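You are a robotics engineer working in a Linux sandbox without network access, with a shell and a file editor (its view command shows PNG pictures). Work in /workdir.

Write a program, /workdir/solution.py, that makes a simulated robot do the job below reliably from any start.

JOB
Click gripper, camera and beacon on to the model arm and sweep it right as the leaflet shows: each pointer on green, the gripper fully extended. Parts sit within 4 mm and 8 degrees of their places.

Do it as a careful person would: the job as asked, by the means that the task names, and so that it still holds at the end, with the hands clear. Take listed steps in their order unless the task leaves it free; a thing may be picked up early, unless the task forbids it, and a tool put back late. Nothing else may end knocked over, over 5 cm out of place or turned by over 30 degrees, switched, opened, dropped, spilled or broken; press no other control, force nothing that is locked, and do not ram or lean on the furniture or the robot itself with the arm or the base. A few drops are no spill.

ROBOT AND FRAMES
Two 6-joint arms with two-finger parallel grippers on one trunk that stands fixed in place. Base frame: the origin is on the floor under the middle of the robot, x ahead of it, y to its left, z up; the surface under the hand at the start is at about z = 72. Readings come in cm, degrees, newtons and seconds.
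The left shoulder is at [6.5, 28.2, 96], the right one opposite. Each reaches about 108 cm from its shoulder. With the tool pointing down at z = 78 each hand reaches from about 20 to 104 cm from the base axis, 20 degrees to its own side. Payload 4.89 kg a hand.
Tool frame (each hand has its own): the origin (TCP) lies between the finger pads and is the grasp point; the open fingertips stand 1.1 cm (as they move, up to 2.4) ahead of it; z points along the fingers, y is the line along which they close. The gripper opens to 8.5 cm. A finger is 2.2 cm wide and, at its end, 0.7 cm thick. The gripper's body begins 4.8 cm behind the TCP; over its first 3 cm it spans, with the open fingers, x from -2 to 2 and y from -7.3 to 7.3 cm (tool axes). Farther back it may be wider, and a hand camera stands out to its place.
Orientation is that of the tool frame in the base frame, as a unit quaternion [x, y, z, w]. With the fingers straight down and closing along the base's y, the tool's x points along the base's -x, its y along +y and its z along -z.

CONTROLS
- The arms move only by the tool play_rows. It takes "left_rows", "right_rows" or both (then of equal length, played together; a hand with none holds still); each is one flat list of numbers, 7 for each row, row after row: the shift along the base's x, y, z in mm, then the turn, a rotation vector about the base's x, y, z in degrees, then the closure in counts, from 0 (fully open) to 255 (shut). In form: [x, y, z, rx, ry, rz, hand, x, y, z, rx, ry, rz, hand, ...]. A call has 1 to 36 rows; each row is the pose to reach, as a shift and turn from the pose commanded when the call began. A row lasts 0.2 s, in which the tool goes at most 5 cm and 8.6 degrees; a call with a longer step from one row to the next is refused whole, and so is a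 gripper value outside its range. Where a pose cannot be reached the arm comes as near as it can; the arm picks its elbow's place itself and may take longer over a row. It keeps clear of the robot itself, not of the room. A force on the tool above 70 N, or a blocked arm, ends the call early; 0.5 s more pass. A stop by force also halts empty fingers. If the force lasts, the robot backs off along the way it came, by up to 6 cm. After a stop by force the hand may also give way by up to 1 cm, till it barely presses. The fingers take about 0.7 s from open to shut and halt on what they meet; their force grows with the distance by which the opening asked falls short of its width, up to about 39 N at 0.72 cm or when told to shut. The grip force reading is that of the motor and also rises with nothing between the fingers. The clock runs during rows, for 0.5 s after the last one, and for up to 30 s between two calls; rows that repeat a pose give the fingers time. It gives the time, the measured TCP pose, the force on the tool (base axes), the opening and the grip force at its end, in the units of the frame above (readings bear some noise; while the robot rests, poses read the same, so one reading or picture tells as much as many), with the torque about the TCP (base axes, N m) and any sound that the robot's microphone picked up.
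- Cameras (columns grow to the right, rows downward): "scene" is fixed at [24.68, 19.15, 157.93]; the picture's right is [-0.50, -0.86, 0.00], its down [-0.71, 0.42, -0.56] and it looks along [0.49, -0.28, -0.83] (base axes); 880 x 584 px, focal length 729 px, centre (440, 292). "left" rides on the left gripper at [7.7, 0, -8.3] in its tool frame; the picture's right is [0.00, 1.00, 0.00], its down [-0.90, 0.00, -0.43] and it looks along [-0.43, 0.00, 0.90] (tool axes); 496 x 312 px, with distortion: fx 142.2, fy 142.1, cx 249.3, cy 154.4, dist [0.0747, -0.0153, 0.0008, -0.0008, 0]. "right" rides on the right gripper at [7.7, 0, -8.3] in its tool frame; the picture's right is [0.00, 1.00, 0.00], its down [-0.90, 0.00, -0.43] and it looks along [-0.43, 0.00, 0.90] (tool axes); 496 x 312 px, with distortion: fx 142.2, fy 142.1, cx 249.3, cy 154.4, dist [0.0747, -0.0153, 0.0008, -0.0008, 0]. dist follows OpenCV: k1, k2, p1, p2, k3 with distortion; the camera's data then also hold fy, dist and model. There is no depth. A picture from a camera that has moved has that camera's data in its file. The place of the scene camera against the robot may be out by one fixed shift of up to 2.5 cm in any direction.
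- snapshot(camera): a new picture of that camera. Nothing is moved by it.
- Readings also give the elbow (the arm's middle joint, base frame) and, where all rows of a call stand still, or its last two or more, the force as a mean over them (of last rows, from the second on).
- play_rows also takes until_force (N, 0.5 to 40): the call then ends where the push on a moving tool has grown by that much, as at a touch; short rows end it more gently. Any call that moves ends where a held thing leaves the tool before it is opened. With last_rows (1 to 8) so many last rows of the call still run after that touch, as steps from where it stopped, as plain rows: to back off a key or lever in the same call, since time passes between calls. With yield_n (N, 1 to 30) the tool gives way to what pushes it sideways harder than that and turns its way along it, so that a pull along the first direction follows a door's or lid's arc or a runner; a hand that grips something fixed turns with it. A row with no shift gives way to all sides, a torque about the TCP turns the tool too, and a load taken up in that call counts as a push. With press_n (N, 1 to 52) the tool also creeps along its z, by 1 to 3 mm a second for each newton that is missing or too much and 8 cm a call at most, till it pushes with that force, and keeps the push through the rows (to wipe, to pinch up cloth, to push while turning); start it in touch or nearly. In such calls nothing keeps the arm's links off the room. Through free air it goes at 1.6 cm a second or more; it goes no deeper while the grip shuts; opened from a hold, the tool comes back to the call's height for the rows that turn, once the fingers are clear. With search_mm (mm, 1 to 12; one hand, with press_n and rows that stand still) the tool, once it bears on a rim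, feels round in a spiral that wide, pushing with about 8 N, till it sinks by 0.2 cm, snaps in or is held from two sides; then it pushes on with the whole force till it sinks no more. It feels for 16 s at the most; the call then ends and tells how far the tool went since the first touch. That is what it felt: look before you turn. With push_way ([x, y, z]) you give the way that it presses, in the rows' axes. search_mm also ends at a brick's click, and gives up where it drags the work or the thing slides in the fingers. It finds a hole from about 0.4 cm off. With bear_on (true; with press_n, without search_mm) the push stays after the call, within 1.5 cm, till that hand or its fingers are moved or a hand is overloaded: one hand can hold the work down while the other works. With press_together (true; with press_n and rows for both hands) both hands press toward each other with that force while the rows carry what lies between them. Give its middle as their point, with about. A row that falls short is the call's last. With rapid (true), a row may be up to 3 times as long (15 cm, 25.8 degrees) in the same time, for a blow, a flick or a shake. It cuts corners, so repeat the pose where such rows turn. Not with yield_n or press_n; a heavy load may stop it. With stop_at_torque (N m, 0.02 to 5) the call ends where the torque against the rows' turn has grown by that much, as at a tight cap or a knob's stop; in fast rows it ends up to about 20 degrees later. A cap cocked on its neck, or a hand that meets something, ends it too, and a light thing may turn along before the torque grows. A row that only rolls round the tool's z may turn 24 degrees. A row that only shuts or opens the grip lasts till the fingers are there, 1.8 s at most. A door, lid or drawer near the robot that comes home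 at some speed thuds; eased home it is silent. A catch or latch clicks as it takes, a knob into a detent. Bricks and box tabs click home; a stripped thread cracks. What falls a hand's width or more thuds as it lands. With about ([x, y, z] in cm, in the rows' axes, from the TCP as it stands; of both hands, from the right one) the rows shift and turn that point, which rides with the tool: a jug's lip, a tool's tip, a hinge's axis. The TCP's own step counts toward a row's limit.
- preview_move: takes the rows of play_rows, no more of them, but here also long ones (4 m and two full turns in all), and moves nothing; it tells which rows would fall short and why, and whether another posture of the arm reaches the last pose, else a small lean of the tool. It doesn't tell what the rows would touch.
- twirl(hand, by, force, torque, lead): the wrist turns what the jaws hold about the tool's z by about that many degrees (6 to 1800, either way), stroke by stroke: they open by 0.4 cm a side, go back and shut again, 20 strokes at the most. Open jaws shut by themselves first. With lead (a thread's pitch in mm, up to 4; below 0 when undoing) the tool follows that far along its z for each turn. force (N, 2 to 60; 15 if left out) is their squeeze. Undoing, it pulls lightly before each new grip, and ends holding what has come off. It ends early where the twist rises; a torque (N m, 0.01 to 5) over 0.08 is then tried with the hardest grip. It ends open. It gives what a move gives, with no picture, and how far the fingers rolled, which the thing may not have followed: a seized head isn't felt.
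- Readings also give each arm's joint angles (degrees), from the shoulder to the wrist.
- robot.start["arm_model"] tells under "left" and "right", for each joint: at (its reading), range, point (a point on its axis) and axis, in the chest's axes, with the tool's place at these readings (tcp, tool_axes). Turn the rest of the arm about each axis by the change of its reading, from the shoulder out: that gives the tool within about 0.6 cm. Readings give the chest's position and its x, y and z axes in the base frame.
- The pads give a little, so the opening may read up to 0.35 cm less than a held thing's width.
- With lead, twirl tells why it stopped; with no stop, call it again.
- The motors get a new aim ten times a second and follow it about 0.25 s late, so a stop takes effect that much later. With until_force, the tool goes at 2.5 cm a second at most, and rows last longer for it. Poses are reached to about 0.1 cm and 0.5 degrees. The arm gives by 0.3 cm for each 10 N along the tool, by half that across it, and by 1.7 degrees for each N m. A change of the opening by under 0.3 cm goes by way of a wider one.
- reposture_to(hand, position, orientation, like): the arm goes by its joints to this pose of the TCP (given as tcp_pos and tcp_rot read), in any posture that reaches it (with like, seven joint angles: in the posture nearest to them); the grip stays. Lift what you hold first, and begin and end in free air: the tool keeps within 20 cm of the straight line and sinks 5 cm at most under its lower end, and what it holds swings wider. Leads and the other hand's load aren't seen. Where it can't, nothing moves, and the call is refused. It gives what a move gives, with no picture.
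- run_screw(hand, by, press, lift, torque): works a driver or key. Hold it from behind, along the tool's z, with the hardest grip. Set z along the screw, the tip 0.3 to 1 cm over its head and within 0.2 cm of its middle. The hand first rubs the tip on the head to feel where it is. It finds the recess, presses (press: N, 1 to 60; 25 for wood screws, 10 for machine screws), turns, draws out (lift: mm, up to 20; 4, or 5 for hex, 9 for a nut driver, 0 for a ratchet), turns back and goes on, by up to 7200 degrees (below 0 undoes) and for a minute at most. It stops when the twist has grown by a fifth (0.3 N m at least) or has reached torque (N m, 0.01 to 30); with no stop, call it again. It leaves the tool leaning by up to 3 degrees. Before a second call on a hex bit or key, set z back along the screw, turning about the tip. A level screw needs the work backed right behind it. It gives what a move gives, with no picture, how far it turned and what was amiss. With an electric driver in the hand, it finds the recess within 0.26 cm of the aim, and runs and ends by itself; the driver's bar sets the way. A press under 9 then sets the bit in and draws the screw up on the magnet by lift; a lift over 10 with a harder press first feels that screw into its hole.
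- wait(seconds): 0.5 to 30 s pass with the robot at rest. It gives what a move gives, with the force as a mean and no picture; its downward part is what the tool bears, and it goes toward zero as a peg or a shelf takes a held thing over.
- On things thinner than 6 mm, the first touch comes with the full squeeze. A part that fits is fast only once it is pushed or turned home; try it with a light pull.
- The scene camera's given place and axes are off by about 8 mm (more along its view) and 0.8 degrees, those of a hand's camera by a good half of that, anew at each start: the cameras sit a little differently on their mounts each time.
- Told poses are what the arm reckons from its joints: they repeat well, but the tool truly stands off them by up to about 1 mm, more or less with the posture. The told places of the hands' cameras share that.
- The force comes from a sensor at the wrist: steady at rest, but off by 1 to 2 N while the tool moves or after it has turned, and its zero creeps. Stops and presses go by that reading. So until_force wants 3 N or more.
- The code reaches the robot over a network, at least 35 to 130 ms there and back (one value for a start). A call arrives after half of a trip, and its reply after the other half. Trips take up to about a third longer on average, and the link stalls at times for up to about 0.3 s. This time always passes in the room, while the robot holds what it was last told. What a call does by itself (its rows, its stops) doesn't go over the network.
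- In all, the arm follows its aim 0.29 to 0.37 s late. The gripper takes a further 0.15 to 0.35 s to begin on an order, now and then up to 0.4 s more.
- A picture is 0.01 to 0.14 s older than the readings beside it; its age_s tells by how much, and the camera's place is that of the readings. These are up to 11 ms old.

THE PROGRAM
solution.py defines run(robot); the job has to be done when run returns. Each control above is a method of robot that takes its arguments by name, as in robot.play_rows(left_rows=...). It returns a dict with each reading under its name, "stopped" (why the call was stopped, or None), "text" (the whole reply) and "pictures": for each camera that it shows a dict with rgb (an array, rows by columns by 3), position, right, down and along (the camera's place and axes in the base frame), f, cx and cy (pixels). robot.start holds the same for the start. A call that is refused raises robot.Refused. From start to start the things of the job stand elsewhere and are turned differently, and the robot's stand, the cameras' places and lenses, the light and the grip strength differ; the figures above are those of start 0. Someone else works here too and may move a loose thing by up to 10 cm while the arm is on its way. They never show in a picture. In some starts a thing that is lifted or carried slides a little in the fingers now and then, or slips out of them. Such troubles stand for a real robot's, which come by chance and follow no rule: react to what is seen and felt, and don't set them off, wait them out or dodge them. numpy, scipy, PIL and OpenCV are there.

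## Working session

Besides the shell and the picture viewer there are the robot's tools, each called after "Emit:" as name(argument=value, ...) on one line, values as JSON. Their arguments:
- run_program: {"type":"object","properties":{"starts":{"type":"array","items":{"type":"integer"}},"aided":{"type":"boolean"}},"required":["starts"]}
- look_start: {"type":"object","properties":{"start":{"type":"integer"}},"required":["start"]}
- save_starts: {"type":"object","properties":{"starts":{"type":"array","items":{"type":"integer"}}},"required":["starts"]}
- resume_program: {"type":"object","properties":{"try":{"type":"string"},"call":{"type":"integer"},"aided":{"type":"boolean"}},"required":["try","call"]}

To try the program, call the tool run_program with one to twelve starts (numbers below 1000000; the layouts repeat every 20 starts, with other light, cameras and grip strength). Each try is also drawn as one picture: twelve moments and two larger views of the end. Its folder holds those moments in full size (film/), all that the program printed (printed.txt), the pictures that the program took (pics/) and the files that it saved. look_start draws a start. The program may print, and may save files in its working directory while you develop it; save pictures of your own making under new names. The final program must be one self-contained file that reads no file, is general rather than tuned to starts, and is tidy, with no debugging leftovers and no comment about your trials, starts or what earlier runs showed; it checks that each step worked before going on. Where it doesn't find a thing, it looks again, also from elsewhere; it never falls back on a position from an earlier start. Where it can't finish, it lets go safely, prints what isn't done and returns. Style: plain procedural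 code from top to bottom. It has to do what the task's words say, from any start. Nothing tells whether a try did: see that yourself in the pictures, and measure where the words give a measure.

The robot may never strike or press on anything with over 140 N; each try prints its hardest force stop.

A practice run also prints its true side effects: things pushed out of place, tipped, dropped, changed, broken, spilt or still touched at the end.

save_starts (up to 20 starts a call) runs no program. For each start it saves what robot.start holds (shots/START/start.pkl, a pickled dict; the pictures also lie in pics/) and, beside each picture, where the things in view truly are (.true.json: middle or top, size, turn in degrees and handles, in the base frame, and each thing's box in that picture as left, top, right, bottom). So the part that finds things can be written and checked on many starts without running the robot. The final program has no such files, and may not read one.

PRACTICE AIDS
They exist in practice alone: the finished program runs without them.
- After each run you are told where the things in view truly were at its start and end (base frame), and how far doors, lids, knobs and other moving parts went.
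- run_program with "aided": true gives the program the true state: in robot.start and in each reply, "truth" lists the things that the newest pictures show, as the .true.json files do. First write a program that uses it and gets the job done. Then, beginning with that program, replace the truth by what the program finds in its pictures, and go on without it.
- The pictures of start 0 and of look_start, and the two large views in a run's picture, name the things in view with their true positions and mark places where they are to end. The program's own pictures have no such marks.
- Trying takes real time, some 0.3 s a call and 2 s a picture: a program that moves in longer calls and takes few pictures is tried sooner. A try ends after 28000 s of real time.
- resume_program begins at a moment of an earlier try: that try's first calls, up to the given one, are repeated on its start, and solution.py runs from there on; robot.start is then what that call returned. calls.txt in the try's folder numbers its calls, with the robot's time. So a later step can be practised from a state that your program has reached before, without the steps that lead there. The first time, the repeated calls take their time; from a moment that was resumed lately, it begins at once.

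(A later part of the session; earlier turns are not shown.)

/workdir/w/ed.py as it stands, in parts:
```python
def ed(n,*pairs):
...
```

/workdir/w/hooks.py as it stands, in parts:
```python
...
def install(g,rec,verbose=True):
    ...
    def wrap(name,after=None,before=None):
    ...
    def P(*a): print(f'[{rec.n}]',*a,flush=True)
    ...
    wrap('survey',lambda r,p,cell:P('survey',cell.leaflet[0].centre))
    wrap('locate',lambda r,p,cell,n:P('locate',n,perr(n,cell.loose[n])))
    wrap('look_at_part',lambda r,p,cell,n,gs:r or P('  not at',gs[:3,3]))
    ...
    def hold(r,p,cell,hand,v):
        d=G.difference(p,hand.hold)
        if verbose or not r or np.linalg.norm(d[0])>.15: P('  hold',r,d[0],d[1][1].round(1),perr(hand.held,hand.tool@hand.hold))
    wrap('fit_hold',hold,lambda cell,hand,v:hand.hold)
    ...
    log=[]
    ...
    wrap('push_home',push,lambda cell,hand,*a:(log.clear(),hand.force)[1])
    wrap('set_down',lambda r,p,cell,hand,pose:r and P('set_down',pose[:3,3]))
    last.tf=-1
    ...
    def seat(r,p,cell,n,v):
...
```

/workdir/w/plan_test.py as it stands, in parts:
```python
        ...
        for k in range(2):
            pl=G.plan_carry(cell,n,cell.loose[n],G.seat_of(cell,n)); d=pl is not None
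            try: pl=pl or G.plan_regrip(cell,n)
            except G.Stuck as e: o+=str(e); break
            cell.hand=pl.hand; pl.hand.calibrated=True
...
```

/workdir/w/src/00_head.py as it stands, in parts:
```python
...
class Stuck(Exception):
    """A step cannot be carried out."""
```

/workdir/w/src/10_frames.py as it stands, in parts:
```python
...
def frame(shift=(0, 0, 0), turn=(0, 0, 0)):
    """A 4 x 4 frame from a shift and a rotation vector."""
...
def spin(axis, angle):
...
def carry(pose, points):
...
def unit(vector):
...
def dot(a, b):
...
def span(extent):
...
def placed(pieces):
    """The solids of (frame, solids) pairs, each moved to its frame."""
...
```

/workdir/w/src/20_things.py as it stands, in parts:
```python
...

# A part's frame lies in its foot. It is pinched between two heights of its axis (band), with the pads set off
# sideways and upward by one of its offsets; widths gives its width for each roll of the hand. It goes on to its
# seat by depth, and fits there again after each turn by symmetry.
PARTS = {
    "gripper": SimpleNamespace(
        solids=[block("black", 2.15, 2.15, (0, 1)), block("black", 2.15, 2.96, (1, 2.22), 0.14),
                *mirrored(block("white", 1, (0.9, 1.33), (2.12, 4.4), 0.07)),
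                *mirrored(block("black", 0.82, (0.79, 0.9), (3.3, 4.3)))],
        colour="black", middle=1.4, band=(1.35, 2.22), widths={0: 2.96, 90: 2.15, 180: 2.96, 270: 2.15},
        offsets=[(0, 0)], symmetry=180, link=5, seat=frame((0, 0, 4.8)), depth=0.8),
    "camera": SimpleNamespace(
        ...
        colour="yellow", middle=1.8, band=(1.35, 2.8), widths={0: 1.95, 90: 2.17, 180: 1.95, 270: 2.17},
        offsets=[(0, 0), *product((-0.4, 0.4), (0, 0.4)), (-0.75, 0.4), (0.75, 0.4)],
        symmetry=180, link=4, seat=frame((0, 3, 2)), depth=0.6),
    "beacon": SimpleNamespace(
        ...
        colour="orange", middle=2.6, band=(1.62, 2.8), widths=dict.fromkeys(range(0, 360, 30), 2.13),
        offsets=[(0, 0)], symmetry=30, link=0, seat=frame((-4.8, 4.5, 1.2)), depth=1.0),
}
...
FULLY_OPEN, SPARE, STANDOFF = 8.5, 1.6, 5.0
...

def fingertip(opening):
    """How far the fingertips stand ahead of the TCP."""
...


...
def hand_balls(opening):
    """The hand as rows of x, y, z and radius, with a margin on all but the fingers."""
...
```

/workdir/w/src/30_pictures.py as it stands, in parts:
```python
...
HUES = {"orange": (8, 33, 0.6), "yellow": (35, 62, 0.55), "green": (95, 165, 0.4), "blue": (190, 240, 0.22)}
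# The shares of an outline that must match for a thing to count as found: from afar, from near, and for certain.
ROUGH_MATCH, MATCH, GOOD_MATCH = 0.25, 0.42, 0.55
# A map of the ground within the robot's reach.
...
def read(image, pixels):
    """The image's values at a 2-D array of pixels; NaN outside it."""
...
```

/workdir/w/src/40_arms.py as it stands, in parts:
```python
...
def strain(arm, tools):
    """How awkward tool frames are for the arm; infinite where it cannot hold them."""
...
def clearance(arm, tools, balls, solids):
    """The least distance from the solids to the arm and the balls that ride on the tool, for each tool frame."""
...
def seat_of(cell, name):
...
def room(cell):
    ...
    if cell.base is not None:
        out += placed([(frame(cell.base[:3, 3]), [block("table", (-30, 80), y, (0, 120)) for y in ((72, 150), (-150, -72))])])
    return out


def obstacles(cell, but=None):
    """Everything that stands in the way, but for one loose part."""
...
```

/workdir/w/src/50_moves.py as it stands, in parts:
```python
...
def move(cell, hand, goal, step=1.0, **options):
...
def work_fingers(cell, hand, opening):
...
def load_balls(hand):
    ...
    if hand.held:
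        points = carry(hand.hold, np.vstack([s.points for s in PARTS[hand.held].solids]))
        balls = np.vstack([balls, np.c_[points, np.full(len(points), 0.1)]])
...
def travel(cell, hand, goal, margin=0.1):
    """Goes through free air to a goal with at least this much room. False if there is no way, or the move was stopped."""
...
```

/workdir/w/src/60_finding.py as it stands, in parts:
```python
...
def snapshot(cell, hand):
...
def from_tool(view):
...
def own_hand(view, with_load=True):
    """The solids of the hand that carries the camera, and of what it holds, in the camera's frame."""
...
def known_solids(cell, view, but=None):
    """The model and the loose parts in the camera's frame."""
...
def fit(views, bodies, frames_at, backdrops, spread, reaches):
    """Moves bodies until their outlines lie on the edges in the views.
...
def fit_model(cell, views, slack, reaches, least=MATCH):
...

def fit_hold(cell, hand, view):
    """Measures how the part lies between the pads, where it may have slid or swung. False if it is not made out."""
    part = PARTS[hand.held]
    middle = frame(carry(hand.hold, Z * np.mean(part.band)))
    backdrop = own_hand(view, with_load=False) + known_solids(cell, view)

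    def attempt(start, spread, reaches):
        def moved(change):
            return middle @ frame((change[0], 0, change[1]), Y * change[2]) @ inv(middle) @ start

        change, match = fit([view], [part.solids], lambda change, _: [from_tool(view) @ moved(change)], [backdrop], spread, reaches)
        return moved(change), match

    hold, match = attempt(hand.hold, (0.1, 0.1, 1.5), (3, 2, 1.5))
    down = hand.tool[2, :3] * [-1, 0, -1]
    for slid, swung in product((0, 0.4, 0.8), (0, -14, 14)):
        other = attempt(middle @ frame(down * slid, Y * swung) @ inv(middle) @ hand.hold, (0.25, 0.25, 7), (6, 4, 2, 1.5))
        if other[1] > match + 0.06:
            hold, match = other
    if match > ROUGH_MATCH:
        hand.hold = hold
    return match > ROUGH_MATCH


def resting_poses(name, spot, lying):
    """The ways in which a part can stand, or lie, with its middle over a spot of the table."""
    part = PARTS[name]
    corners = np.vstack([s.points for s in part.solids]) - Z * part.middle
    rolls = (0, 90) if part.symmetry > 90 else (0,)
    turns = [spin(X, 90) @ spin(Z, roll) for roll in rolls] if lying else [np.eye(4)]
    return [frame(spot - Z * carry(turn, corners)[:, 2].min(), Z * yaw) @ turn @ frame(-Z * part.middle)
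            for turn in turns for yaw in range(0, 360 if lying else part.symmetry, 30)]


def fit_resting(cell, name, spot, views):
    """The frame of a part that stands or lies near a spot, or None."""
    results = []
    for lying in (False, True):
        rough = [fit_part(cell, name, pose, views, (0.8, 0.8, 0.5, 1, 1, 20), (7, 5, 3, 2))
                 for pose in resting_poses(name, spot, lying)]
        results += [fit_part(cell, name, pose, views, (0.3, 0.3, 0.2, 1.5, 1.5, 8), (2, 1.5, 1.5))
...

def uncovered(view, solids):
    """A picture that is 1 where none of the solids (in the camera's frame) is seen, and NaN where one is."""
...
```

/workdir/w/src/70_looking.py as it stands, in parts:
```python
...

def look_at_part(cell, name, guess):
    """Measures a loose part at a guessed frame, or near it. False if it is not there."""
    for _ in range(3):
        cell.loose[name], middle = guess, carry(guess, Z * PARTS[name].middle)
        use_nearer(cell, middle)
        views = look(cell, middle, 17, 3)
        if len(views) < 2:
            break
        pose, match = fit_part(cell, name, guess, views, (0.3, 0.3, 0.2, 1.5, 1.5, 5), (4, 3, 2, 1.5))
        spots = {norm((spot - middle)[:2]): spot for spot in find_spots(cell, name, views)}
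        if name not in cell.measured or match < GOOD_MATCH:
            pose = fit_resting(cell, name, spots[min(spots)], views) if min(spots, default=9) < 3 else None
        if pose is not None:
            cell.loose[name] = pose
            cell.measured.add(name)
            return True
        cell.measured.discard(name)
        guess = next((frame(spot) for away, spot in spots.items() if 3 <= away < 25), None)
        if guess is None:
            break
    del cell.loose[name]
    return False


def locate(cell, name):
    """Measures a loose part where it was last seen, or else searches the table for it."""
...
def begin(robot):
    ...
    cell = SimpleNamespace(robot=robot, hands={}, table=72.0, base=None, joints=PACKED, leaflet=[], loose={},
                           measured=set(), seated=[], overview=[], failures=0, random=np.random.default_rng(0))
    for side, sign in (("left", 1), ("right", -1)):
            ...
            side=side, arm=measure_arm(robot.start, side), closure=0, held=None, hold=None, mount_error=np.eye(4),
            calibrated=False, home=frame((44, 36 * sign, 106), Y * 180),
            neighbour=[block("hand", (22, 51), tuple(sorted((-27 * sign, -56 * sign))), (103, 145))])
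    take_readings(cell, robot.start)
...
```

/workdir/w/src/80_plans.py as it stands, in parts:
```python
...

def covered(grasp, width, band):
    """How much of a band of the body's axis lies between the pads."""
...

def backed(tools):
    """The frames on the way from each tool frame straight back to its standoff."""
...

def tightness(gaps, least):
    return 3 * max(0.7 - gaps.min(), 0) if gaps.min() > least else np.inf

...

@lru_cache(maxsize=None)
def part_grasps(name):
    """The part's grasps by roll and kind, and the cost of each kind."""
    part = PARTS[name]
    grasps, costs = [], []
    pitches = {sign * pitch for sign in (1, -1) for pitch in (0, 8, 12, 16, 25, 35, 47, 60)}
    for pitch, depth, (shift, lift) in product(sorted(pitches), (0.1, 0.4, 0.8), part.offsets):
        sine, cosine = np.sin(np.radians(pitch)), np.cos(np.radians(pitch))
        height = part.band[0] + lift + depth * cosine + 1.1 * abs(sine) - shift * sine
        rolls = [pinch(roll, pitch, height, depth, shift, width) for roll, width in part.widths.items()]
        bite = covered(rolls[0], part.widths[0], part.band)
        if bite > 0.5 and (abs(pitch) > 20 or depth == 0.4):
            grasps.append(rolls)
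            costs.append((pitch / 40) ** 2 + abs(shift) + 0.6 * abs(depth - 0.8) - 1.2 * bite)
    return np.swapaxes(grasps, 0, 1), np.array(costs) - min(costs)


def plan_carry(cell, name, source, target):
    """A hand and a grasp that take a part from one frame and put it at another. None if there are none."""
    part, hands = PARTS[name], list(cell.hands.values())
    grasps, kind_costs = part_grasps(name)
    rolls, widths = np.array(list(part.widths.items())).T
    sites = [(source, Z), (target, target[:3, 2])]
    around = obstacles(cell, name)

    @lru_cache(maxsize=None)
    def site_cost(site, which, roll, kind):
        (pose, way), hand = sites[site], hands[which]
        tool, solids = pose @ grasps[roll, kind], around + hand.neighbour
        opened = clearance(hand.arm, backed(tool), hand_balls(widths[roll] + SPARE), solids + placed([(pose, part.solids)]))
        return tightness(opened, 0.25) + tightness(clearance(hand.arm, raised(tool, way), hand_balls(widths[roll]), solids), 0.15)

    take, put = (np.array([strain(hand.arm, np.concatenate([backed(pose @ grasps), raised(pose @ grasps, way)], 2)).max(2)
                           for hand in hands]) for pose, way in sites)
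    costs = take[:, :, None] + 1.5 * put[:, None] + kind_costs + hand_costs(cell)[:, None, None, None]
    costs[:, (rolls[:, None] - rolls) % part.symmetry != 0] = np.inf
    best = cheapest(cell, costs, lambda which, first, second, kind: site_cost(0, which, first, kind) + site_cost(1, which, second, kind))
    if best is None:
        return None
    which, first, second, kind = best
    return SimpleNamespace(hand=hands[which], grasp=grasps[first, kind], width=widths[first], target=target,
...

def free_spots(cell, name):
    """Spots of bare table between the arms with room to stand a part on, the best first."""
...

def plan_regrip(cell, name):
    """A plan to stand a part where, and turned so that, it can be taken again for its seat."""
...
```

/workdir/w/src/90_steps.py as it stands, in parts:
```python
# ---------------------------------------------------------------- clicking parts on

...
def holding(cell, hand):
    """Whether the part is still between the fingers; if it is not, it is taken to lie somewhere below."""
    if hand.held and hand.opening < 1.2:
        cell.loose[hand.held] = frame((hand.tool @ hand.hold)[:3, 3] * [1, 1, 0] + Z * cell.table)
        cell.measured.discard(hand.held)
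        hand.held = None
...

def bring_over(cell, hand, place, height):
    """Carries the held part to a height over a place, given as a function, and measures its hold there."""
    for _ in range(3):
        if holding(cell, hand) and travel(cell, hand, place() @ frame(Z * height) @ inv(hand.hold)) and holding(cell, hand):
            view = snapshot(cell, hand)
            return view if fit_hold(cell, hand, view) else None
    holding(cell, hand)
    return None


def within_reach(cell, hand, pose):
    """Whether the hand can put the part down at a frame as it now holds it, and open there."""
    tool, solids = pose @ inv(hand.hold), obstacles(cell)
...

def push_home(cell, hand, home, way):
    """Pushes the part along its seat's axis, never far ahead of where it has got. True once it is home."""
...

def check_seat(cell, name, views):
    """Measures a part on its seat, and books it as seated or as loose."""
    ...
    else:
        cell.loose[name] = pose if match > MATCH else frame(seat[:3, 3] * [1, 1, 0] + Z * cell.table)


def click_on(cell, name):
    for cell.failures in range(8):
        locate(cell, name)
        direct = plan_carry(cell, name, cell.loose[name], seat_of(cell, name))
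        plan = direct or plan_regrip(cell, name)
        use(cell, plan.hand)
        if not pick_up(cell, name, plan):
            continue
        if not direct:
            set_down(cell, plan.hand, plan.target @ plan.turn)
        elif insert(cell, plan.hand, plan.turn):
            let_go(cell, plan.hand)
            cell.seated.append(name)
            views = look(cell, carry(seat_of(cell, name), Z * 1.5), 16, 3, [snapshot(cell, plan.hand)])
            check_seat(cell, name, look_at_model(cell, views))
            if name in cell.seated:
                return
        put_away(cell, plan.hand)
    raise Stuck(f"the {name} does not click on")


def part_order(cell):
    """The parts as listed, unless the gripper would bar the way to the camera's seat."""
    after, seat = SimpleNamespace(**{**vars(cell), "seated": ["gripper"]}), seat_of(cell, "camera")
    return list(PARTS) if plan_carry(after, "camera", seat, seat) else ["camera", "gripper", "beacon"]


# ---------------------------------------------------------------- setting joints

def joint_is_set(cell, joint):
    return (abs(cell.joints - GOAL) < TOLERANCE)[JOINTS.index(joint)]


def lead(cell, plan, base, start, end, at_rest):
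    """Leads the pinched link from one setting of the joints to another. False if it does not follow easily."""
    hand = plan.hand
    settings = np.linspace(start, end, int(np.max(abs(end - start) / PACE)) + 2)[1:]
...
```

```bash
cd /workdir/w; python - <<'E'
from ed import ed
ed('40','((72, 150), (-150, -72))','((76, 150), (-150, -76))')
ed('70','(44, 36 * sign, 106)','(44, 29 * sign, 106)','(-27 * sign, -56 * sign)','(-20 * sign, -50 * sign)')
ed('20','''# A part's frame lies in its foot. It is pinched between two heights of its axis (band), with the pads set off
# sideways and upward by one of its offsets; widths gives its width for each roll of the hand. It goes on to its
# seat by depth, and fits there again after each turn by symmetry.''',
'''# A part's frame lies in its foot. It is pinched between two heights (band) of faces so wide (face), with the pads
# set off sideways by one of its shifts; widths gives its width for each roll of the hand. It goes on to its seat
# by depth, and fits there again after each turn by symmetry.''',
'''offsets=[(0, 0)], symmetry=180, link=5''','''face=1.9, shifts=(0,), symmetry=180, link=5''',
'''offsets=[(0, 0), *product((-0.4, 0.4), (0, 0.4)), (-0.75, 0.4), (0.75, 0.4)],
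        symmetry=180''','''face=1.9, shifts=(0, -0.25, 0.25, -0.45, 0.45, -0.7, 0.7), symmetry=180''',
'''offsets=[(0, 0)], symmetry=30''','''face=0.3, shifts=(0,), symmetry=30''')

s=open('src/60_finding.py').read()
a=s.index('def fit_hold'); b=s.index('def uncovered')
s=s[:a]+'''def fit_hold(cell, hand, view):
    """Measures how the part lies between the pads, where it may have slid down or swung, if it can be seen."""
    part = PARTS[hand.held]
    middle = frame(carry(hand.hold, Z * np.mean(part.band)))
    backdrop = own_hand(view, with_load=False) + known_solids(cell, view)
    down = unit(hand.tool[2, :3] * [-1, 0, -1])

    def attempt(slid, swung):
        def moved(change):
            shift = down * (slid + change[0]) + np.cross(Y, down) * change[1]
            return middle @ frame(shift, Y * (swung + change[2])) @ inv(middle) @ hand.hold

        change, match = fit([view], [part.solids], lambda change, _: [from_tool(view) @ moved(change)], [backdrop],
                            (0.12, 0.05, 0.8 + 1.5 * (slid > 0) + abs(swung) / 4), (3, 2, 1.5))
        return match - 0.06 * (slid > 0) - 0.2 * (swung != 0), moved(change)

    match, hold = max((attempt(*guess) for guess in product((0, 0.25, 0.5, 0.8), (0, -14, 14))), key=lambda result: result[0])
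    if match > ROUGH_MATCH:
        hand.hold = hold


def corners_of(name):
    return np.vstack([s.points for s in PARTS[name].solids])


def resting_poses(name, spot, tilt):
    """The frames of a part that rests at this tilt with its middle over a spot."""
    part = PARTS[name]
    rolls = (0, 45, 90, 135) if tilt == 90 and part.symmetry > 90 else (0,)
    turns = [spin(X, tilt) @ spin(Z, roll) @ frame(-Z * part.middle) for roll in rolls]
    return [frame(spot - Z * carry(turn, corners_of(name))[:, 2].min(), Z * yaw) @ turn
            for turn in turns for yaw in range(0, 360 if tilt == 90 else part.symmetry, 30)]


def fit_resting(cell, name, spot, views):
    """The frame of a part that stands, lies or leans near a spot, and how well it matches."""
    results = []
    for tilts, lean in (((0,), 1.5), ((90, 180), 10)):
        rough = [fit_part(cell, name, pose, views, (0.8, 0.8, 0.7, lean, lean, 20), (7, 5, 3, 2))
                 for tilt in tilts for pose in resting_poses(name, spot, tilt)]
        results += [fit_part(cell, name, pose, views, (0.3, 0.3, 0.2, lean, lean, 8), (3, 2, 1.5, 1.5))
                    for pose, _ in sorted(rough, key=lambda result: -result[1])[:4]]
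        pose, match = max(results, key=lambda result: result[1])
        if match > GOOD_MATCH:
            break
    return pose, match


'''+s[b:]
open('src/60_finding.py','w').write(s)
ed('50','''np.vstack([s.points for s in PARTS[hand.held].solids])''','corners_of(hand.held)')
s=open('src/60_finding.py').read(); c='''def corners_of(name):
    return np.vstack([s.points for s in PARTS[name].solids])


'''
open('src/60_finding.py','w').write(s.replace(c,''))
ed('20','def fingertip',c+'def fingertip')

s=open('src/70_looking.py').read()
a=s.index('def look_at_part'); b=s.index('def locate')
s=s[:a]+'''def look_at_part(cell, name, guess):
    """Measures a loose part at a guessed frame, or near it. False if it is not there."""
    for _ in range(3):
        cell.loose[name], middle = guess, carry(guess, Z * PARTS[name].middle)
        use_nearer(cell, middle)
        views = look(cell, middle, 17, 3)
        if len(views) < 2:
            break
        spots = {norm((spot - middle)[:2]): spot for spot in find_spots(cell, name, views)}
        pose, match = fit_part(cell, name, guess, views, (0.3, 0.3, 0.2, 1.5, 1.5, 5), (4, 3, 2, 1.5))
        if name not in cell.matches or match < GOOD_MATCH:
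            pose, match = fit_resting(cell, name, spots[min(spots)], views) if min(spots, default=9) < 3 else (None, 0)
        if match > FAIR_MATCH:
            cell.loose[name], cell.matches[name] = pose, match
            return True
        cell.matches.pop(name, None)
        guess = next((frame(spot) for away, spot in spots.items() if 3 <= away < 25), None)
        if guess is None:
            break
    del cell.loose[name]
    return False


'''+s[b:]
s=s.replace("measured=set()","matches={}")
open('src/70_looking.py','w').write(s)
ed('30','''# The shares of an outline that must match for a thing to count as found: from afar, from near, and for certain.
ROUGH_MATCH, MATCH, GOOD_MATCH = 0.25, 0.42, 0.55''','''# Shares of an outline that match, from a thing that is barely made out to one that is found for certain.
ROUGH_MATCH, FAIR_MATCH, MATCH, GOOD_MATCH = 0.25, 0.33, 0.42, 0.55''')

s=open('src/80_plans.py').read()
a=s.index('def covered'); b=s.index('def backed')
s=s[:a]+'''def covered(grasp, width, band, face=0.0):
    """How much of a band of the body lies between the pads, as a mean over a face of this width."""
    points = np.linspace(*band, 30)[:, None, None] * Z + np.linspace(*span(face), 15)[:, None] * np.cross(Z, grasp[:3, 1])
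    points = carry(inv(grasp), points)
    return np.mean((abs(points[..., 0]) < 1.1) & (points[..., 2] < fingertip(width))) * (band[1] - band[0])


'''+s[b:]
s=s.replace('''def tightness(gaps, least):
    return 3 * max(0.7 - gaps.min(), 0) if''','''def tightness(gaps, least):
    return 3 * max(least + 0.4 - gaps.min(), 0) if''')
a=s.index('@lru_cache(maxsize=None)\ndef part_grasps'); b=s.index('def free_spots')
s=s[:a]+'''@lru_cache(maxsize=None)
def exact_grasps(name):
    """The grasps in a part's frame that hold it squarely, by roll and kind, with their costs and widths."""
    part = PARTS[name]
    grasps, costs = [], []
    pitches = {sign * pitch for sign in (1, -1) for pitch in (0, 4, 8, 12, 16, 25, 35, 47, 60)}
    for pitch, depth, shift in product(sorted(pitches), (-0.2, 0.1, 0.4, 0.8), part.shifts):
        sine, cosine = np.sin(np.radians(pitch)), np.cos(np.radians(pitch))
        height = part.band[0] + depth * cosine + 1.1 * abs(sine) - shift * sine
        rolls = [pinch(roll, pitch, height, depth, shift, width) for roll, width in part.widths.items()]
        bite = covered(rolls[0], part.widths[0], part.band, part.face)
        if bite > 0.4 and (abs(pitch) > 20 or depth == 0.4):
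            grasps.append(rolls)
            costs.append((pitch / 40) ** 2 + 0.3 * abs(shift) - 3 * bite)
    return SimpleNamespace(frames=np.swapaxes(grasps, 0, 1), costs=np.tile(costs, (len(part.widths), 1)) - min(costs),
                           widths=part.widths, symmetry=part.symmetry, solids=part.solids)


def plan_carry(cell, name, grasps, source, targets):
    """A hand and a grasp that take a part from one frame and put it at one of several. None if there are none."""
    hands, sites, around = list(cell.hands.values()), [source, *targets], obstacles(cell, name)
    ways = [Z] + [target[:3, 2] for target in targets]
    rolls, widths = np.array(list(grasps.widths.items())).T

    @lru_cache(maxsize=None)
    def site_cost(which, site, roll, kind):
        arm, tool, solids = hands[which].arm, sites[site] @ grasps.frames[roll, kind], around + hands[which].neighbour
        opened = clearance(arm, backed(tool), hand_balls(widths[roll] + SPARE), solids + placed([(sites[site], grasps.solids)]))
        return tightness(opened, 0.25) + tightness(clearance(arm, raised(tool, ways[site]), hand_balls(widths[roll]), solids), 0.12)

    def extra(which, first, target, second, kind):
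        cost = site_cost(which, 0, first, kind)
        return cost + site_cost(which, target + 1, second, kind) if np.isfinite(cost) else cost

    strains = np.array([[strain(hand.arm, np.concatenate([backed(pose @ grasps.frames), raised(pose @ grasps.frames, way)], 2)).max(2)
                         for pose, way in zip(sites, ways)] for hand in hands])
    take = strains[:, 0] + grasps.costs + hand_costs(cell)[:, None, None]
    put = strains[:, 1:] + np.linspace(0, 1.5, len(targets))[:, None, None]
    misfit = np.where((rolls[:, None] - rolls) % grasps.symmetry, np.inf, 0)
    best = cheapest(cell, take[:, :, None, None] + put[:, None] + misfit[:, None, :, None], extra)
    if best is None:
        return None
    which, first, target, second, kind = best
    return SimpleNamespace(hand=hands[which], grasp=grasps.frames[first, kind], width=widths[first],
                           target=targets[target], turn=spin(Z, rolls[second] - rolls[first]))


def plan_seating(cell, name, source):
    return plan_carry(cell, name, exact_grasps(name), source, [seat_of(cell, name)])


'''+s[b:]
a=s.index('def plan_regrip'); b=s.index('@lru_cache(maxsize=None)\ndef handle_of')
s=s[:a]+'''def plan_standing(cell, name):
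    """A plan to stand a part on a free spot, from where it can be taken anew."""
    stands = [frame(spot, Z * yaw) for spot in free_spots(cell, name) for yaw in range(0, PARTS[name].symmetry, 45)]
    return plan_carry(cell, name, exact_grasps(name), cell.loose[name], stands)


def plan_shifting(cell, name):
    """A plan to take a part round its middle, however it rests, and to lay it on a free spot."""
    pose = cell.loose[name]
    upright = spin(Z, np.degrees(np.arctan2(pose[1, 2], pose[0, 2])))
    corners = carry(inv(upright) @ pose, corners_of(name))
    low, high = corners.min(0), corners.max(0)
    upright = upright @ frame((*(low + high)[:2] / 2, max(low[2], cell.table)))
    widths = {roll: round(np.ptp(corners @ spin(Z, roll)[:3, 1]) + 0.3, 1) for roll in range(0, 360, 15)}
    pitches = np.array([0, -18, 18, -34, 34, -50, 50])
    depths = (0.75 - 1.1 * abs(np.sin(np.radians(pitches)))) / np.cos(np.radians(pitches))
    frames = np.array([[pinch(roll, pitch, 1.1, depth, 0, 2.0) for pitch, depth in zip(pitches, depths)] for roll in widths])
    grasps = SimpleNamespace(frames=frames, costs=1.5 * np.array(list(widths.values()))[:, None] + (pitches / 40) ** 2,
                             widths=widths, symmetry=15, solids=[])
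    plan = plan_carry(cell, name, grasps, upright, [frame(spot) for spot in free_spots(cell, name)])
    if plan is None:
        raise Stuck(f"no hand can get at the {name}")
    plan.grasp, plan.target = upright @ plan.grasp, plan.target @ plan.turn @ inv(upright) @ pose
    return plan


'''+s[b:]
open('src/80_plans.py','w').write(s)

s=open('src/90_steps.py').read()
s=s.replace("hand.opening < 1.2","hand.opening < 0.6").replace("cell.measured.discard(hand.held)","cell.matches.pop(hand.held, None)")
a=s.index('def bring_over'); b=s.index('def within_reach')
s=s[:a]+'''def bring_over(cell, hand, place, height):
    """Carries the held part to a height over a place and measures its hold there. Returns the view, or None."""
    for _ in range(3):
        if holding(cell, hand) and travel(cell, hand, place @ frame(Z * height) @ inv(hand.hold)) and holding(cell, hand):
            view = snapshot(cell, hand)
            fit_hold(cell, hand, view)
            return view
    holding(cell, hand)
    return None


'''+s[b:]
a=s.index('def push_home'); b=s.index('def check_seat')
s=s[:a]+'''def shift_part(cell, name):
    """Takes a part that rests awkwardly and lays it where it is easily seen and reached."""
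    plan = plan_shifting(cell, name)
    hand = plan.hand
    use(cell, hand)
    work_fingers(cell, hand, plan.width + SPARE)
    if travel(cell, hand, plan.grasp @ frame(-Z * STANDOFF)):
        if not move(cell, hand, plan.grasp, 0.5, until_force=6):
            move(cell, hand, hand.aim @ frame(-Z * 0.5))
        work_fingers(cell, hand, 0)
        if hand.opening > 0.6:
            hand.held, hand.hold = name, inv(hand.tool) @ cell.loose.pop(name)
            move(cell, hand, frame(Z * 3.5) @ hand.aim, 0.5)
            set_down(cell, hand, plan.target)
        else:
            let_go(cell, hand)
    cell.matches.pop(name, None)


def push_home(cell, hand, home, way):
    """Pushes the part along its seat's axis, never far ahead of where it has got.

    Returns whether it clicked, and how far short of its seat it came to a halt."""
    short, stalls = np.inf, 0
    while stalls < 2 and holding(cell, hand):
        before, short = short, dot(hand.tool[:3, 3] - home[:3, 3], way)
        stalls += before - short < 0.06
        stopped = short < -0.5 or not move(cell, hand, frame(way * (short - 0.35 - 0.1 * stalls)) @ home, 0.12)
        if "snap" in str(cell.reply.get("heard")):
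            return True, 0.0
        if stopped:
            break
    return False, short if holding(cell, hand) else np.inf


def push_afresh(cell, hand, way):
    """Lets a part that has sunk in without a click straighten itself in its seat, and pushes it again."""
    width = hand.opening
    move(cell, hand, frame(way * 0.2) @ hand.tool, 0.2)
    work_fingers(cell, hand, width + 0.8)
    work_fingers(cell, hand, 0)
    push_home(cell, hand, frame(-way * 0.2) @ hand.aim, way)


def insert(cell, hand, plan):
    """Lines the held part up with its seat by sight and pushes it on. False if it does not go on."""
    name, depth = hand.held, PARTS[hand.held].depth

    def place():
        return seat_of(cell, name) @ plan.turn

    view = bring_over(cell, hand, place(), depth + 2.5)
    if view and not fit_model(cell, [view], 0.1, (4, 3, 2, 1.5), ROUGH_MATCH):
        look_at_model(cell)
        view = bring_over(cell, hand, place(), depth + 2.5)
    if not view or not within_reach(cell, hand, place()):
        return False
    for nudge in ((0, 0), (0, 0), (0.18, 0), (-0.18, 0), (0, 0.18), (0, -0.18)):
        if abs(hand.opening - plan.width) > 0.35:
            break
        move(cell, hand, place() @ frame(Z * (depth + 0.55)) @ inv(hand.hold), 0.4)
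        if not holding(cell, hand):
            return False
        view = snapshot(cell, hand)
        fit_hold(cell, hand, view)
        if not fit_model(cell, [view], 0.06, (3, 2, 1.5), ROUGH_MATCH):
            break
        home, way = place() @ frame((*nudge, 0)) @ inv(hand.hold), place()[:3, 2]
        move(cell, hand, frame(way * (depth + 0.2)) @ home, 0.2)
        clicked, short = push_home(cell, hand, home, way)
        if short < 0.25:
            if not clicked:
                push_afresh(cell, hand, way)
            return holding(cell, hand)
        move(cell, hand, frame(way * (depth + 0.8)) @ home, 0.3)
    move(cell, hand, frame(place()[:3, 2] * 2) @ hand.aim, 0.5)
    return False


'''+s[b:]
s=s.replace('''        cell.loose[name] = pose if match > MATCH else frame(seat[:3, 3] * [1, 1, 0] + Z * cell.table)
''','''        cell.loose[name] = pose if match > MATCH else frame(seat[:3, 3] * [1, 1, 0] + Z * cell.table)
        cell.matches[name] = match
''')
a=s.index('def click_on'); b=s.index('# ------',a)
s=s[:a]+'''def click_on(cell, name):
    """Takes a part to its seat; one that cannot go there as it rests is first stood or laid elsewhere."""
    missed = 0
    for attempt in range(16):
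        cell.failures = missed + attempt // 4
        locate(cell, name)
        exact = cell.matches[name] > MATCH and missed < 3
        direct = exact and plan_seating(cell, name, cell.loose[name])
        plan = direct or exact and plan_standing(cell, name)
        if not plan:
            shift_part(cell, name)
            missed = 0
        else:
            use(cell, plan.hand)
            if not pick_up(cell, name, plan):
                missed += 1
            elif not direct:
                set_down(cell, plan.hand, plan.target @ plan.turn)
            elif insert(cell, plan.hand, plan):
                let_go(cell, plan.hand)
                cell.seated.append(name)
                views = look(cell, carry(seat_of(cell, name), Z * 1.5), 16, 3, [snapshot(cell, plan.hand)])
                check_seat(cell, name, look_at_model(cell, views))
                if name in cell.seated:
                    return
        put_away(cell, cell.hand)
    raise Stuck(f"the {name} does not click on")


def part_order(cell):
    """The parts as listed, unless the gripper would bar the way to the camera's seat."""
    after = SimpleNamespace(**{**vars(cell), "seated": ["gripper"]})
    return list(PARTS) if plan_seating(after, "camera", seat_of(cell, "camera")) else ["camera", "gripper", "beacon"]


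'''+s[b:]
open('src/90_steps.py','w').write(s)

s=open('plan_test.py').read()
s=s.replace("G.plan_carry(cell,n,cell.loose[n],G.seat_of(cell,n))","G.plan_seating(cell,n,cell.loose[n])").replace("""try: pl=pl or G.plan_regrip(cell,n)
            except G.Stuck as e: o+=str(e); break""","""pl=pl or G.plan_standing(cell,n)
            if not pl: o+='NONE'; break""").replace("tilt{np","bite{G.covered(pl.grasp,pl.width,G.PARTS[n].band,G.PARTS[n].face):.2f} tilt{np")
open('plan_test.py','w').write(s)
s=open('hooks.py').read()
s=s.replace("if verbose or not r or np.linalg.norm(d[0])>.15: P('  hold',r,","if verbose or np.linalg.norm(d[0])>.12 or abs(d[1][1])>2: P('  hold',")
s=s.replace("P('locate',n,","P('locate',n,round(cell.matches[n],2),")
s=s.replace("    wrap('set_down'","    wrap('shift_part',lambda r,p,cell,n:P('shift',n,cell.hand.side))\n    wrap('set_down'")
open('hooks.py','w').write(s)
E
(python plan_test.py 0 1 2 3 4 5 6 7 8 9 > p1.txt 2>&1 &  python plan_test.py 10 11 12 13 14 15 16 17 18 19 > p2.txt 2>&1; wait); cat p1.txt p2.txt
```

```text
0 | g l w2.96 bite0.71 tilt8 b36/p7/s-4/r26 | c l w2.17 bite1.19 tilt12 b23/p5/s11/r-66 | b l w2.13 bite1.09 tilt4 b69/p4/s0/r-0  7.2s
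   | tu>0 l [ 0.2 -0.2 -1. ] | el>45 l [ 1.  -0.  -0.3] | wr>45 l [-0.   0.3 -1. ] | sh>105 r [ 0.8 -0.3 -0.5] | sl>3 r [-0.   0.9 -0.5]  3.2s
1 | g l w2.15 bite0.84 tilt0 b60/p0/s0/r-56 | c l w2.17 bite1.35 tilt4 b56/p-2/s-3/r127 | b l w2.13 bite1.09 tilt4 b97/p4/s-1/r9  1.9s
   | tu>0 l [ 0.4 -0.4 -0.9] | el>45 l [ 0.9 -0.  -0.5] | wr>45 l [-0.   0.3 -1. ] | sh>58 l [ 0.8 -0.3 -0.5] | sh>105 l [ 1.  -0.2 -0.3] | sl>3 r [-0.   0.9 -0.5]  5.0s
2 | g l w2.96 bite0.48 tilt25 b58/p21/s-14/r34 | c l w2.17 bite1.19 tilt12 b23/p6/s10/r-59 | b l w2.13 bite1.09 tilt4 b73/p4/s-1/r8  6.9s
   | tu>0 l [ 0.5 -0.5 -0.7] | el>45 l [ 0.9 -0.  -0.5] | wr>45 l [-0.   0.3 -1. ] | sh>105 r [ 0.8 -0.3 -0.5] | sl>3 r [-0.   0.9 -0.5]  3.5s
3 | g l w2.96 bite0.71 tilt8 b36/p7/s-4/r26 | c l w2.17 bite1.19 tilt12 b23/p5/s11/r114 | b l w2.13 bite1.09 tilt4 b69/p4/s0/r-0  6.4s
   | tu>0 l [ 0.2 -0.2 -1. ] | el>45 l [ 1.  -0.  -0.3] | wr>45 l [-0.   0.3 -1. ] | sh>105 r [ 0.8 -0.3 -0.5] | sl>3 r [-0.   0.9 -0.5]  2.8s
4 | g l w2.96 bite0.71 tilt8 b36/p7/s-4/r26 | c l w2.17 bite1.19 tilt12 b23/p5/s11/r114 | b l w2.13 bite1.09 tilt4 b69/p4/s0/r-0  6.7s
   | tu>0 l [ 0.2 -0.2 -1. ] | el>45 l [ 1.  -0.  -0.3] | wr>45 l [-0.   0.3 -1. ] | sh>105 r [ 0.8 -0.3 -0.5] | sl>3 r [-0.   0.9 -0.5]  3.2s
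5 | g l w2.96 bite0.71 tilt8 b33/p7/s-4/r33 | c l w2.17 bite1.19 tilt12 b23/p6/s10/r-59 | b l w2.13 bite1.09 tilt4 b73/p4/s-1/r8  7.0s
   | tu>0 l [ 0.5 -0.5 -0.7] | el>45 l [ 0.9 -0.  -0.5] | wr>45 l [-0.   0.3 -1. ] | sh>105 r [ 0.8 -0.3 -0.5] | sl>3 r [-0.   0.9 -0.5]  3.0s
6 | g l w2.96 bite0.71 tilt8 b33/p7/s-4/r33 | c l w2.17 bite1.19 tilt12 b23/p6/s10/r-59 | b l w2.13 bite1.09 tilt4 b73/p4/s-1/r8  7.4s
   | tu>0 l [ 0.4 -0.4 -0.9] | el>45 l [ 0.9 -0.  -0.5] | wr>45 l [-0.   0.3 -1. ] | sh>105 r [ 0.8 -0.3 -0.5] | sl>3 r [-0.   0.9 -0.5]  3.2s
7 | g l w2.15 bite0.48 tilt25 b37/p6/s24/r-75 | c l w2.17 bite1.35 tilt4 b28/p1/s4/r-68 | b l w2.13 bite1.09 tilt4 b70/p4/s0/r-5  4.1s
   | tu>0 l [ 0.2 -0.2 -1. ] | el>45 l [ 1.   0.  -0.3] | wr>45 l [-0.   0.3 -1. ] | sh>105 r [ 0.8 -0.3 -0.5] | sl>3 r [-0.   0.9 -0.5]  3.1s
8 | g l w2.96 bite0.78 tilt4 b38/p4/s-2/r29 | c l w2.17 bite1.35 tilt4 b30/p2/s4/r119 | b l w2.13 bite1.09 tilt4 b76/p4/s-0/r3  4.1s
   | tu>0 l [ 0.5 -0.5 -0.7] | el>45 l [ 0.9  0.  -0.5] | wr>45 l [-0.   0.3 -1. ] | sh>105 r [ 0.8 -0.3 -0.5] | sl>3 r [-0.   0.9 -0.5]  3.4s
9 | g l w2.96 bite0.71 tilt8 b36/p7/s-4/r26 | c l w2.17 bite1.19 tilt12 b23/p5/s11/r114 | b l w2.13 bite1.09 tilt4 b69/p4/s0/r-0  5.6s
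   | tu>0 l [ 0.2 -0.2 -1. ] | el>45 l [ 1.  -0.  -0.3] | wr>45 l [-0.   0.3 -1. ] | sh>105 r [ 0.8 -0.3 -0.5] | sl>3 r [-0.   0.9 -0.5]  2.7s
10 | g l w2.96 bite0.71 tilt8 b34/p7/s-4/r33 | c l w2.17 bite1.19 tilt12 b23/p6/s10/r-59 | b l w2.13 bite1.09 tilt4 b73/p4/s-1/r8  7.4s
   | tu>0 l [ 0.5 -0.5 -0.7] | el>45 l [ 0.9 -0.  -0.5] | wr>45 l [-0.   0.3 -1. ] | sh>105 r [ 0.8 -0.3 -0.5] | sl>3 r [-0.   0.9 -0.5]  3.3s
11 | g l w2.96 bite0.59 tilt16 b41/p15/s-6/r-157 | c r w2.17 bite1.35 tilt4 b31/p3/s2/r-29 | b r w2.13 bite1.02 tilt8 b93/p2/s-8/r76  4.5s
   | tu>0 r [-0.2  0.2 -1. ] | el>45 r [ 0.7  0.  -0.7] | wr>45 r [-0.   0.5 -0.9] | sh>105 r [ 0.8 -0.3 -0.5] | sl>3 r [-0.   0.9 -0.5]  3.1s
12 | g l w2.15 bite0.84 tilt0 b45/p-0/s-0/r125 | c l w2.17 bite1.35 tilt4 b39/p-2/s-3/r127 | b l w2.13 bite1.09 tilt4 b88/p4/s-1/r11  2.0s
   | tu>0 l [ 0.4 -0.4 -0.9] | el>45 l [ 0.9 -0.  -0.5] | wr>45 l [-0.   0.5 -0.9] | sh>58 l [ 0.7 -0.3 -0.7] | sh>105 l [ 1.  -0.2 -0.3] | sl>3 r [-0.   0.9 -0.5]  4.3s
13 | g l w2.96 bite0.78 tilt4 b33/p3/s-2/r36 | c l w2.17 bite1.29 tilt8 b29/p5/s7/r-55 | b l w2.13 bite1.09 tilt4 b79/p4/s-1/r12  5.0s
   | tu>0 l [ 0.4 -0.4 -0.9] | el>45 l [ 0.9 -0.  -0.5] | wr>45 l [-0.   0.5 -0.9] | sh>58 l [ 0.7 -0.3 -0.7] | sh>105 l [ 1.  -0.2 -0.3] | sl>3 r [-0.   0.9 -0.5]  3.7s
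14 | g l w2.96 bite0.84 tilt0 b38/p0/s-0/r31 | c l w2.17 bite1.40 tilt0 b36/p0/s0/r-57 | b l w2.13 bite1.09 tilt4 b83/p4/s-0/r7  2.9s
   | tu>0 l [ 0.4 -0.4 -0.9] | el>45 l [ 0.9 -0.  -0.5] | wr>45 l [-0.   0.3 -1. ] | sh>105 r [ 0.8 -0.3 -0.5] | sl>3 r [-0.   0.9 -0.5]  3.2s
15 | g l w2.15 bite0.65 tilt12 b44/p4/s11/r-69 | c l w2.17 bite1.35 tilt4 b35/p-2/s-4/r117 | b l w2.13 bite1.09 tilt4 b78/p4/s0/r-2  2.1s
   | tu>0 l [ 0.4 -0.4 -0.9] | el>45 l [ 1.  -0.  -0.3] | wr>45 l [-0.   0.3 -1. ] | sh>105 r [ 0.8 -0.3 -0.5] | sl>3 r [-0.   0.9 -0.5]  2.8s
16 | g l w2.96 bite0.71 tilt8 b34/p7/s-4/r33 | c l w2.17 bite1.19 tilt12 b23/p6/s10/r122 | b l w2.13 bite1.09 tilt4 b73/p4/s-1/r8  6.0s
   | tu>0 l [ 0.5 -0.5 -0.7] | el>45 l [ 0.9 -0.  -0.5] | wr>45 l [-0.   0.3 -1. ] | sh>105 r [ 0.8 -0.3 -0.5] | sl>3 r [-0.   0.9 -0.5]  3.0s
17 | g l w2.96 bite0.48 tilt25 b60/p22/s-12/r26 | c l w2.17 bite1.19 tilt12 b23/p5/s11/r-66 | b l w2.13 bite0.82 tilt60 b98/p53/s-35/r-157  5.5s
   | tu>0 l [ 0.2 -0.2 -1. ] | el>45 l [ 1.  -0.  -0.3] | wr>45 l [-0.   0.3 -1. ] | sh>105 r [ 0.8 -0.3 -0.5] | sl>3 r [-0.   0.9 -0.5]  3.1s
18 | g l w2.96 bite0.84 tilt0 b38/p0/s-0/r31 | c l w2.17 bite1.19 tilt12 b45/p6/s10/r-59 | b l w2.13 bite1.09 tilt4 b83/p4/s-0/r7  4.2s
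   | tu>0 l [ 0.4 -0.4 -0.9] | el>45 l [ 0.9 -0.  -0.5] | wr>45 l [-0.   0.3 -1. ] | sh>105 r [ 0.8 -0.3 -0.5] | sl>3 r [-0.   0.9 -0.5]  3.2s
19 | g r w2.15 bite0.71 tilt8 b37/p7/s5/r-34 | c r w2.17 bite1.19 tilt12 b34/p10/s7/r-34 | b r w2.13 bite1.02 tilt8 b94/p8/s-1/r8  3.8s
   | tu>0 r [ 0.4 -0.4 -0.9] | el>45 r [ 0.7 -0.  -0.7] | wr>45 r [-0.   0.5 -0.9] | sh>105 r [ 0.8 -0.3 -0.5] | sl>3 r [-0.   0.9 -0.5]  3.0s
```

```bash
cd /workdir/w; python build.py quiet
```

```text
1482
```

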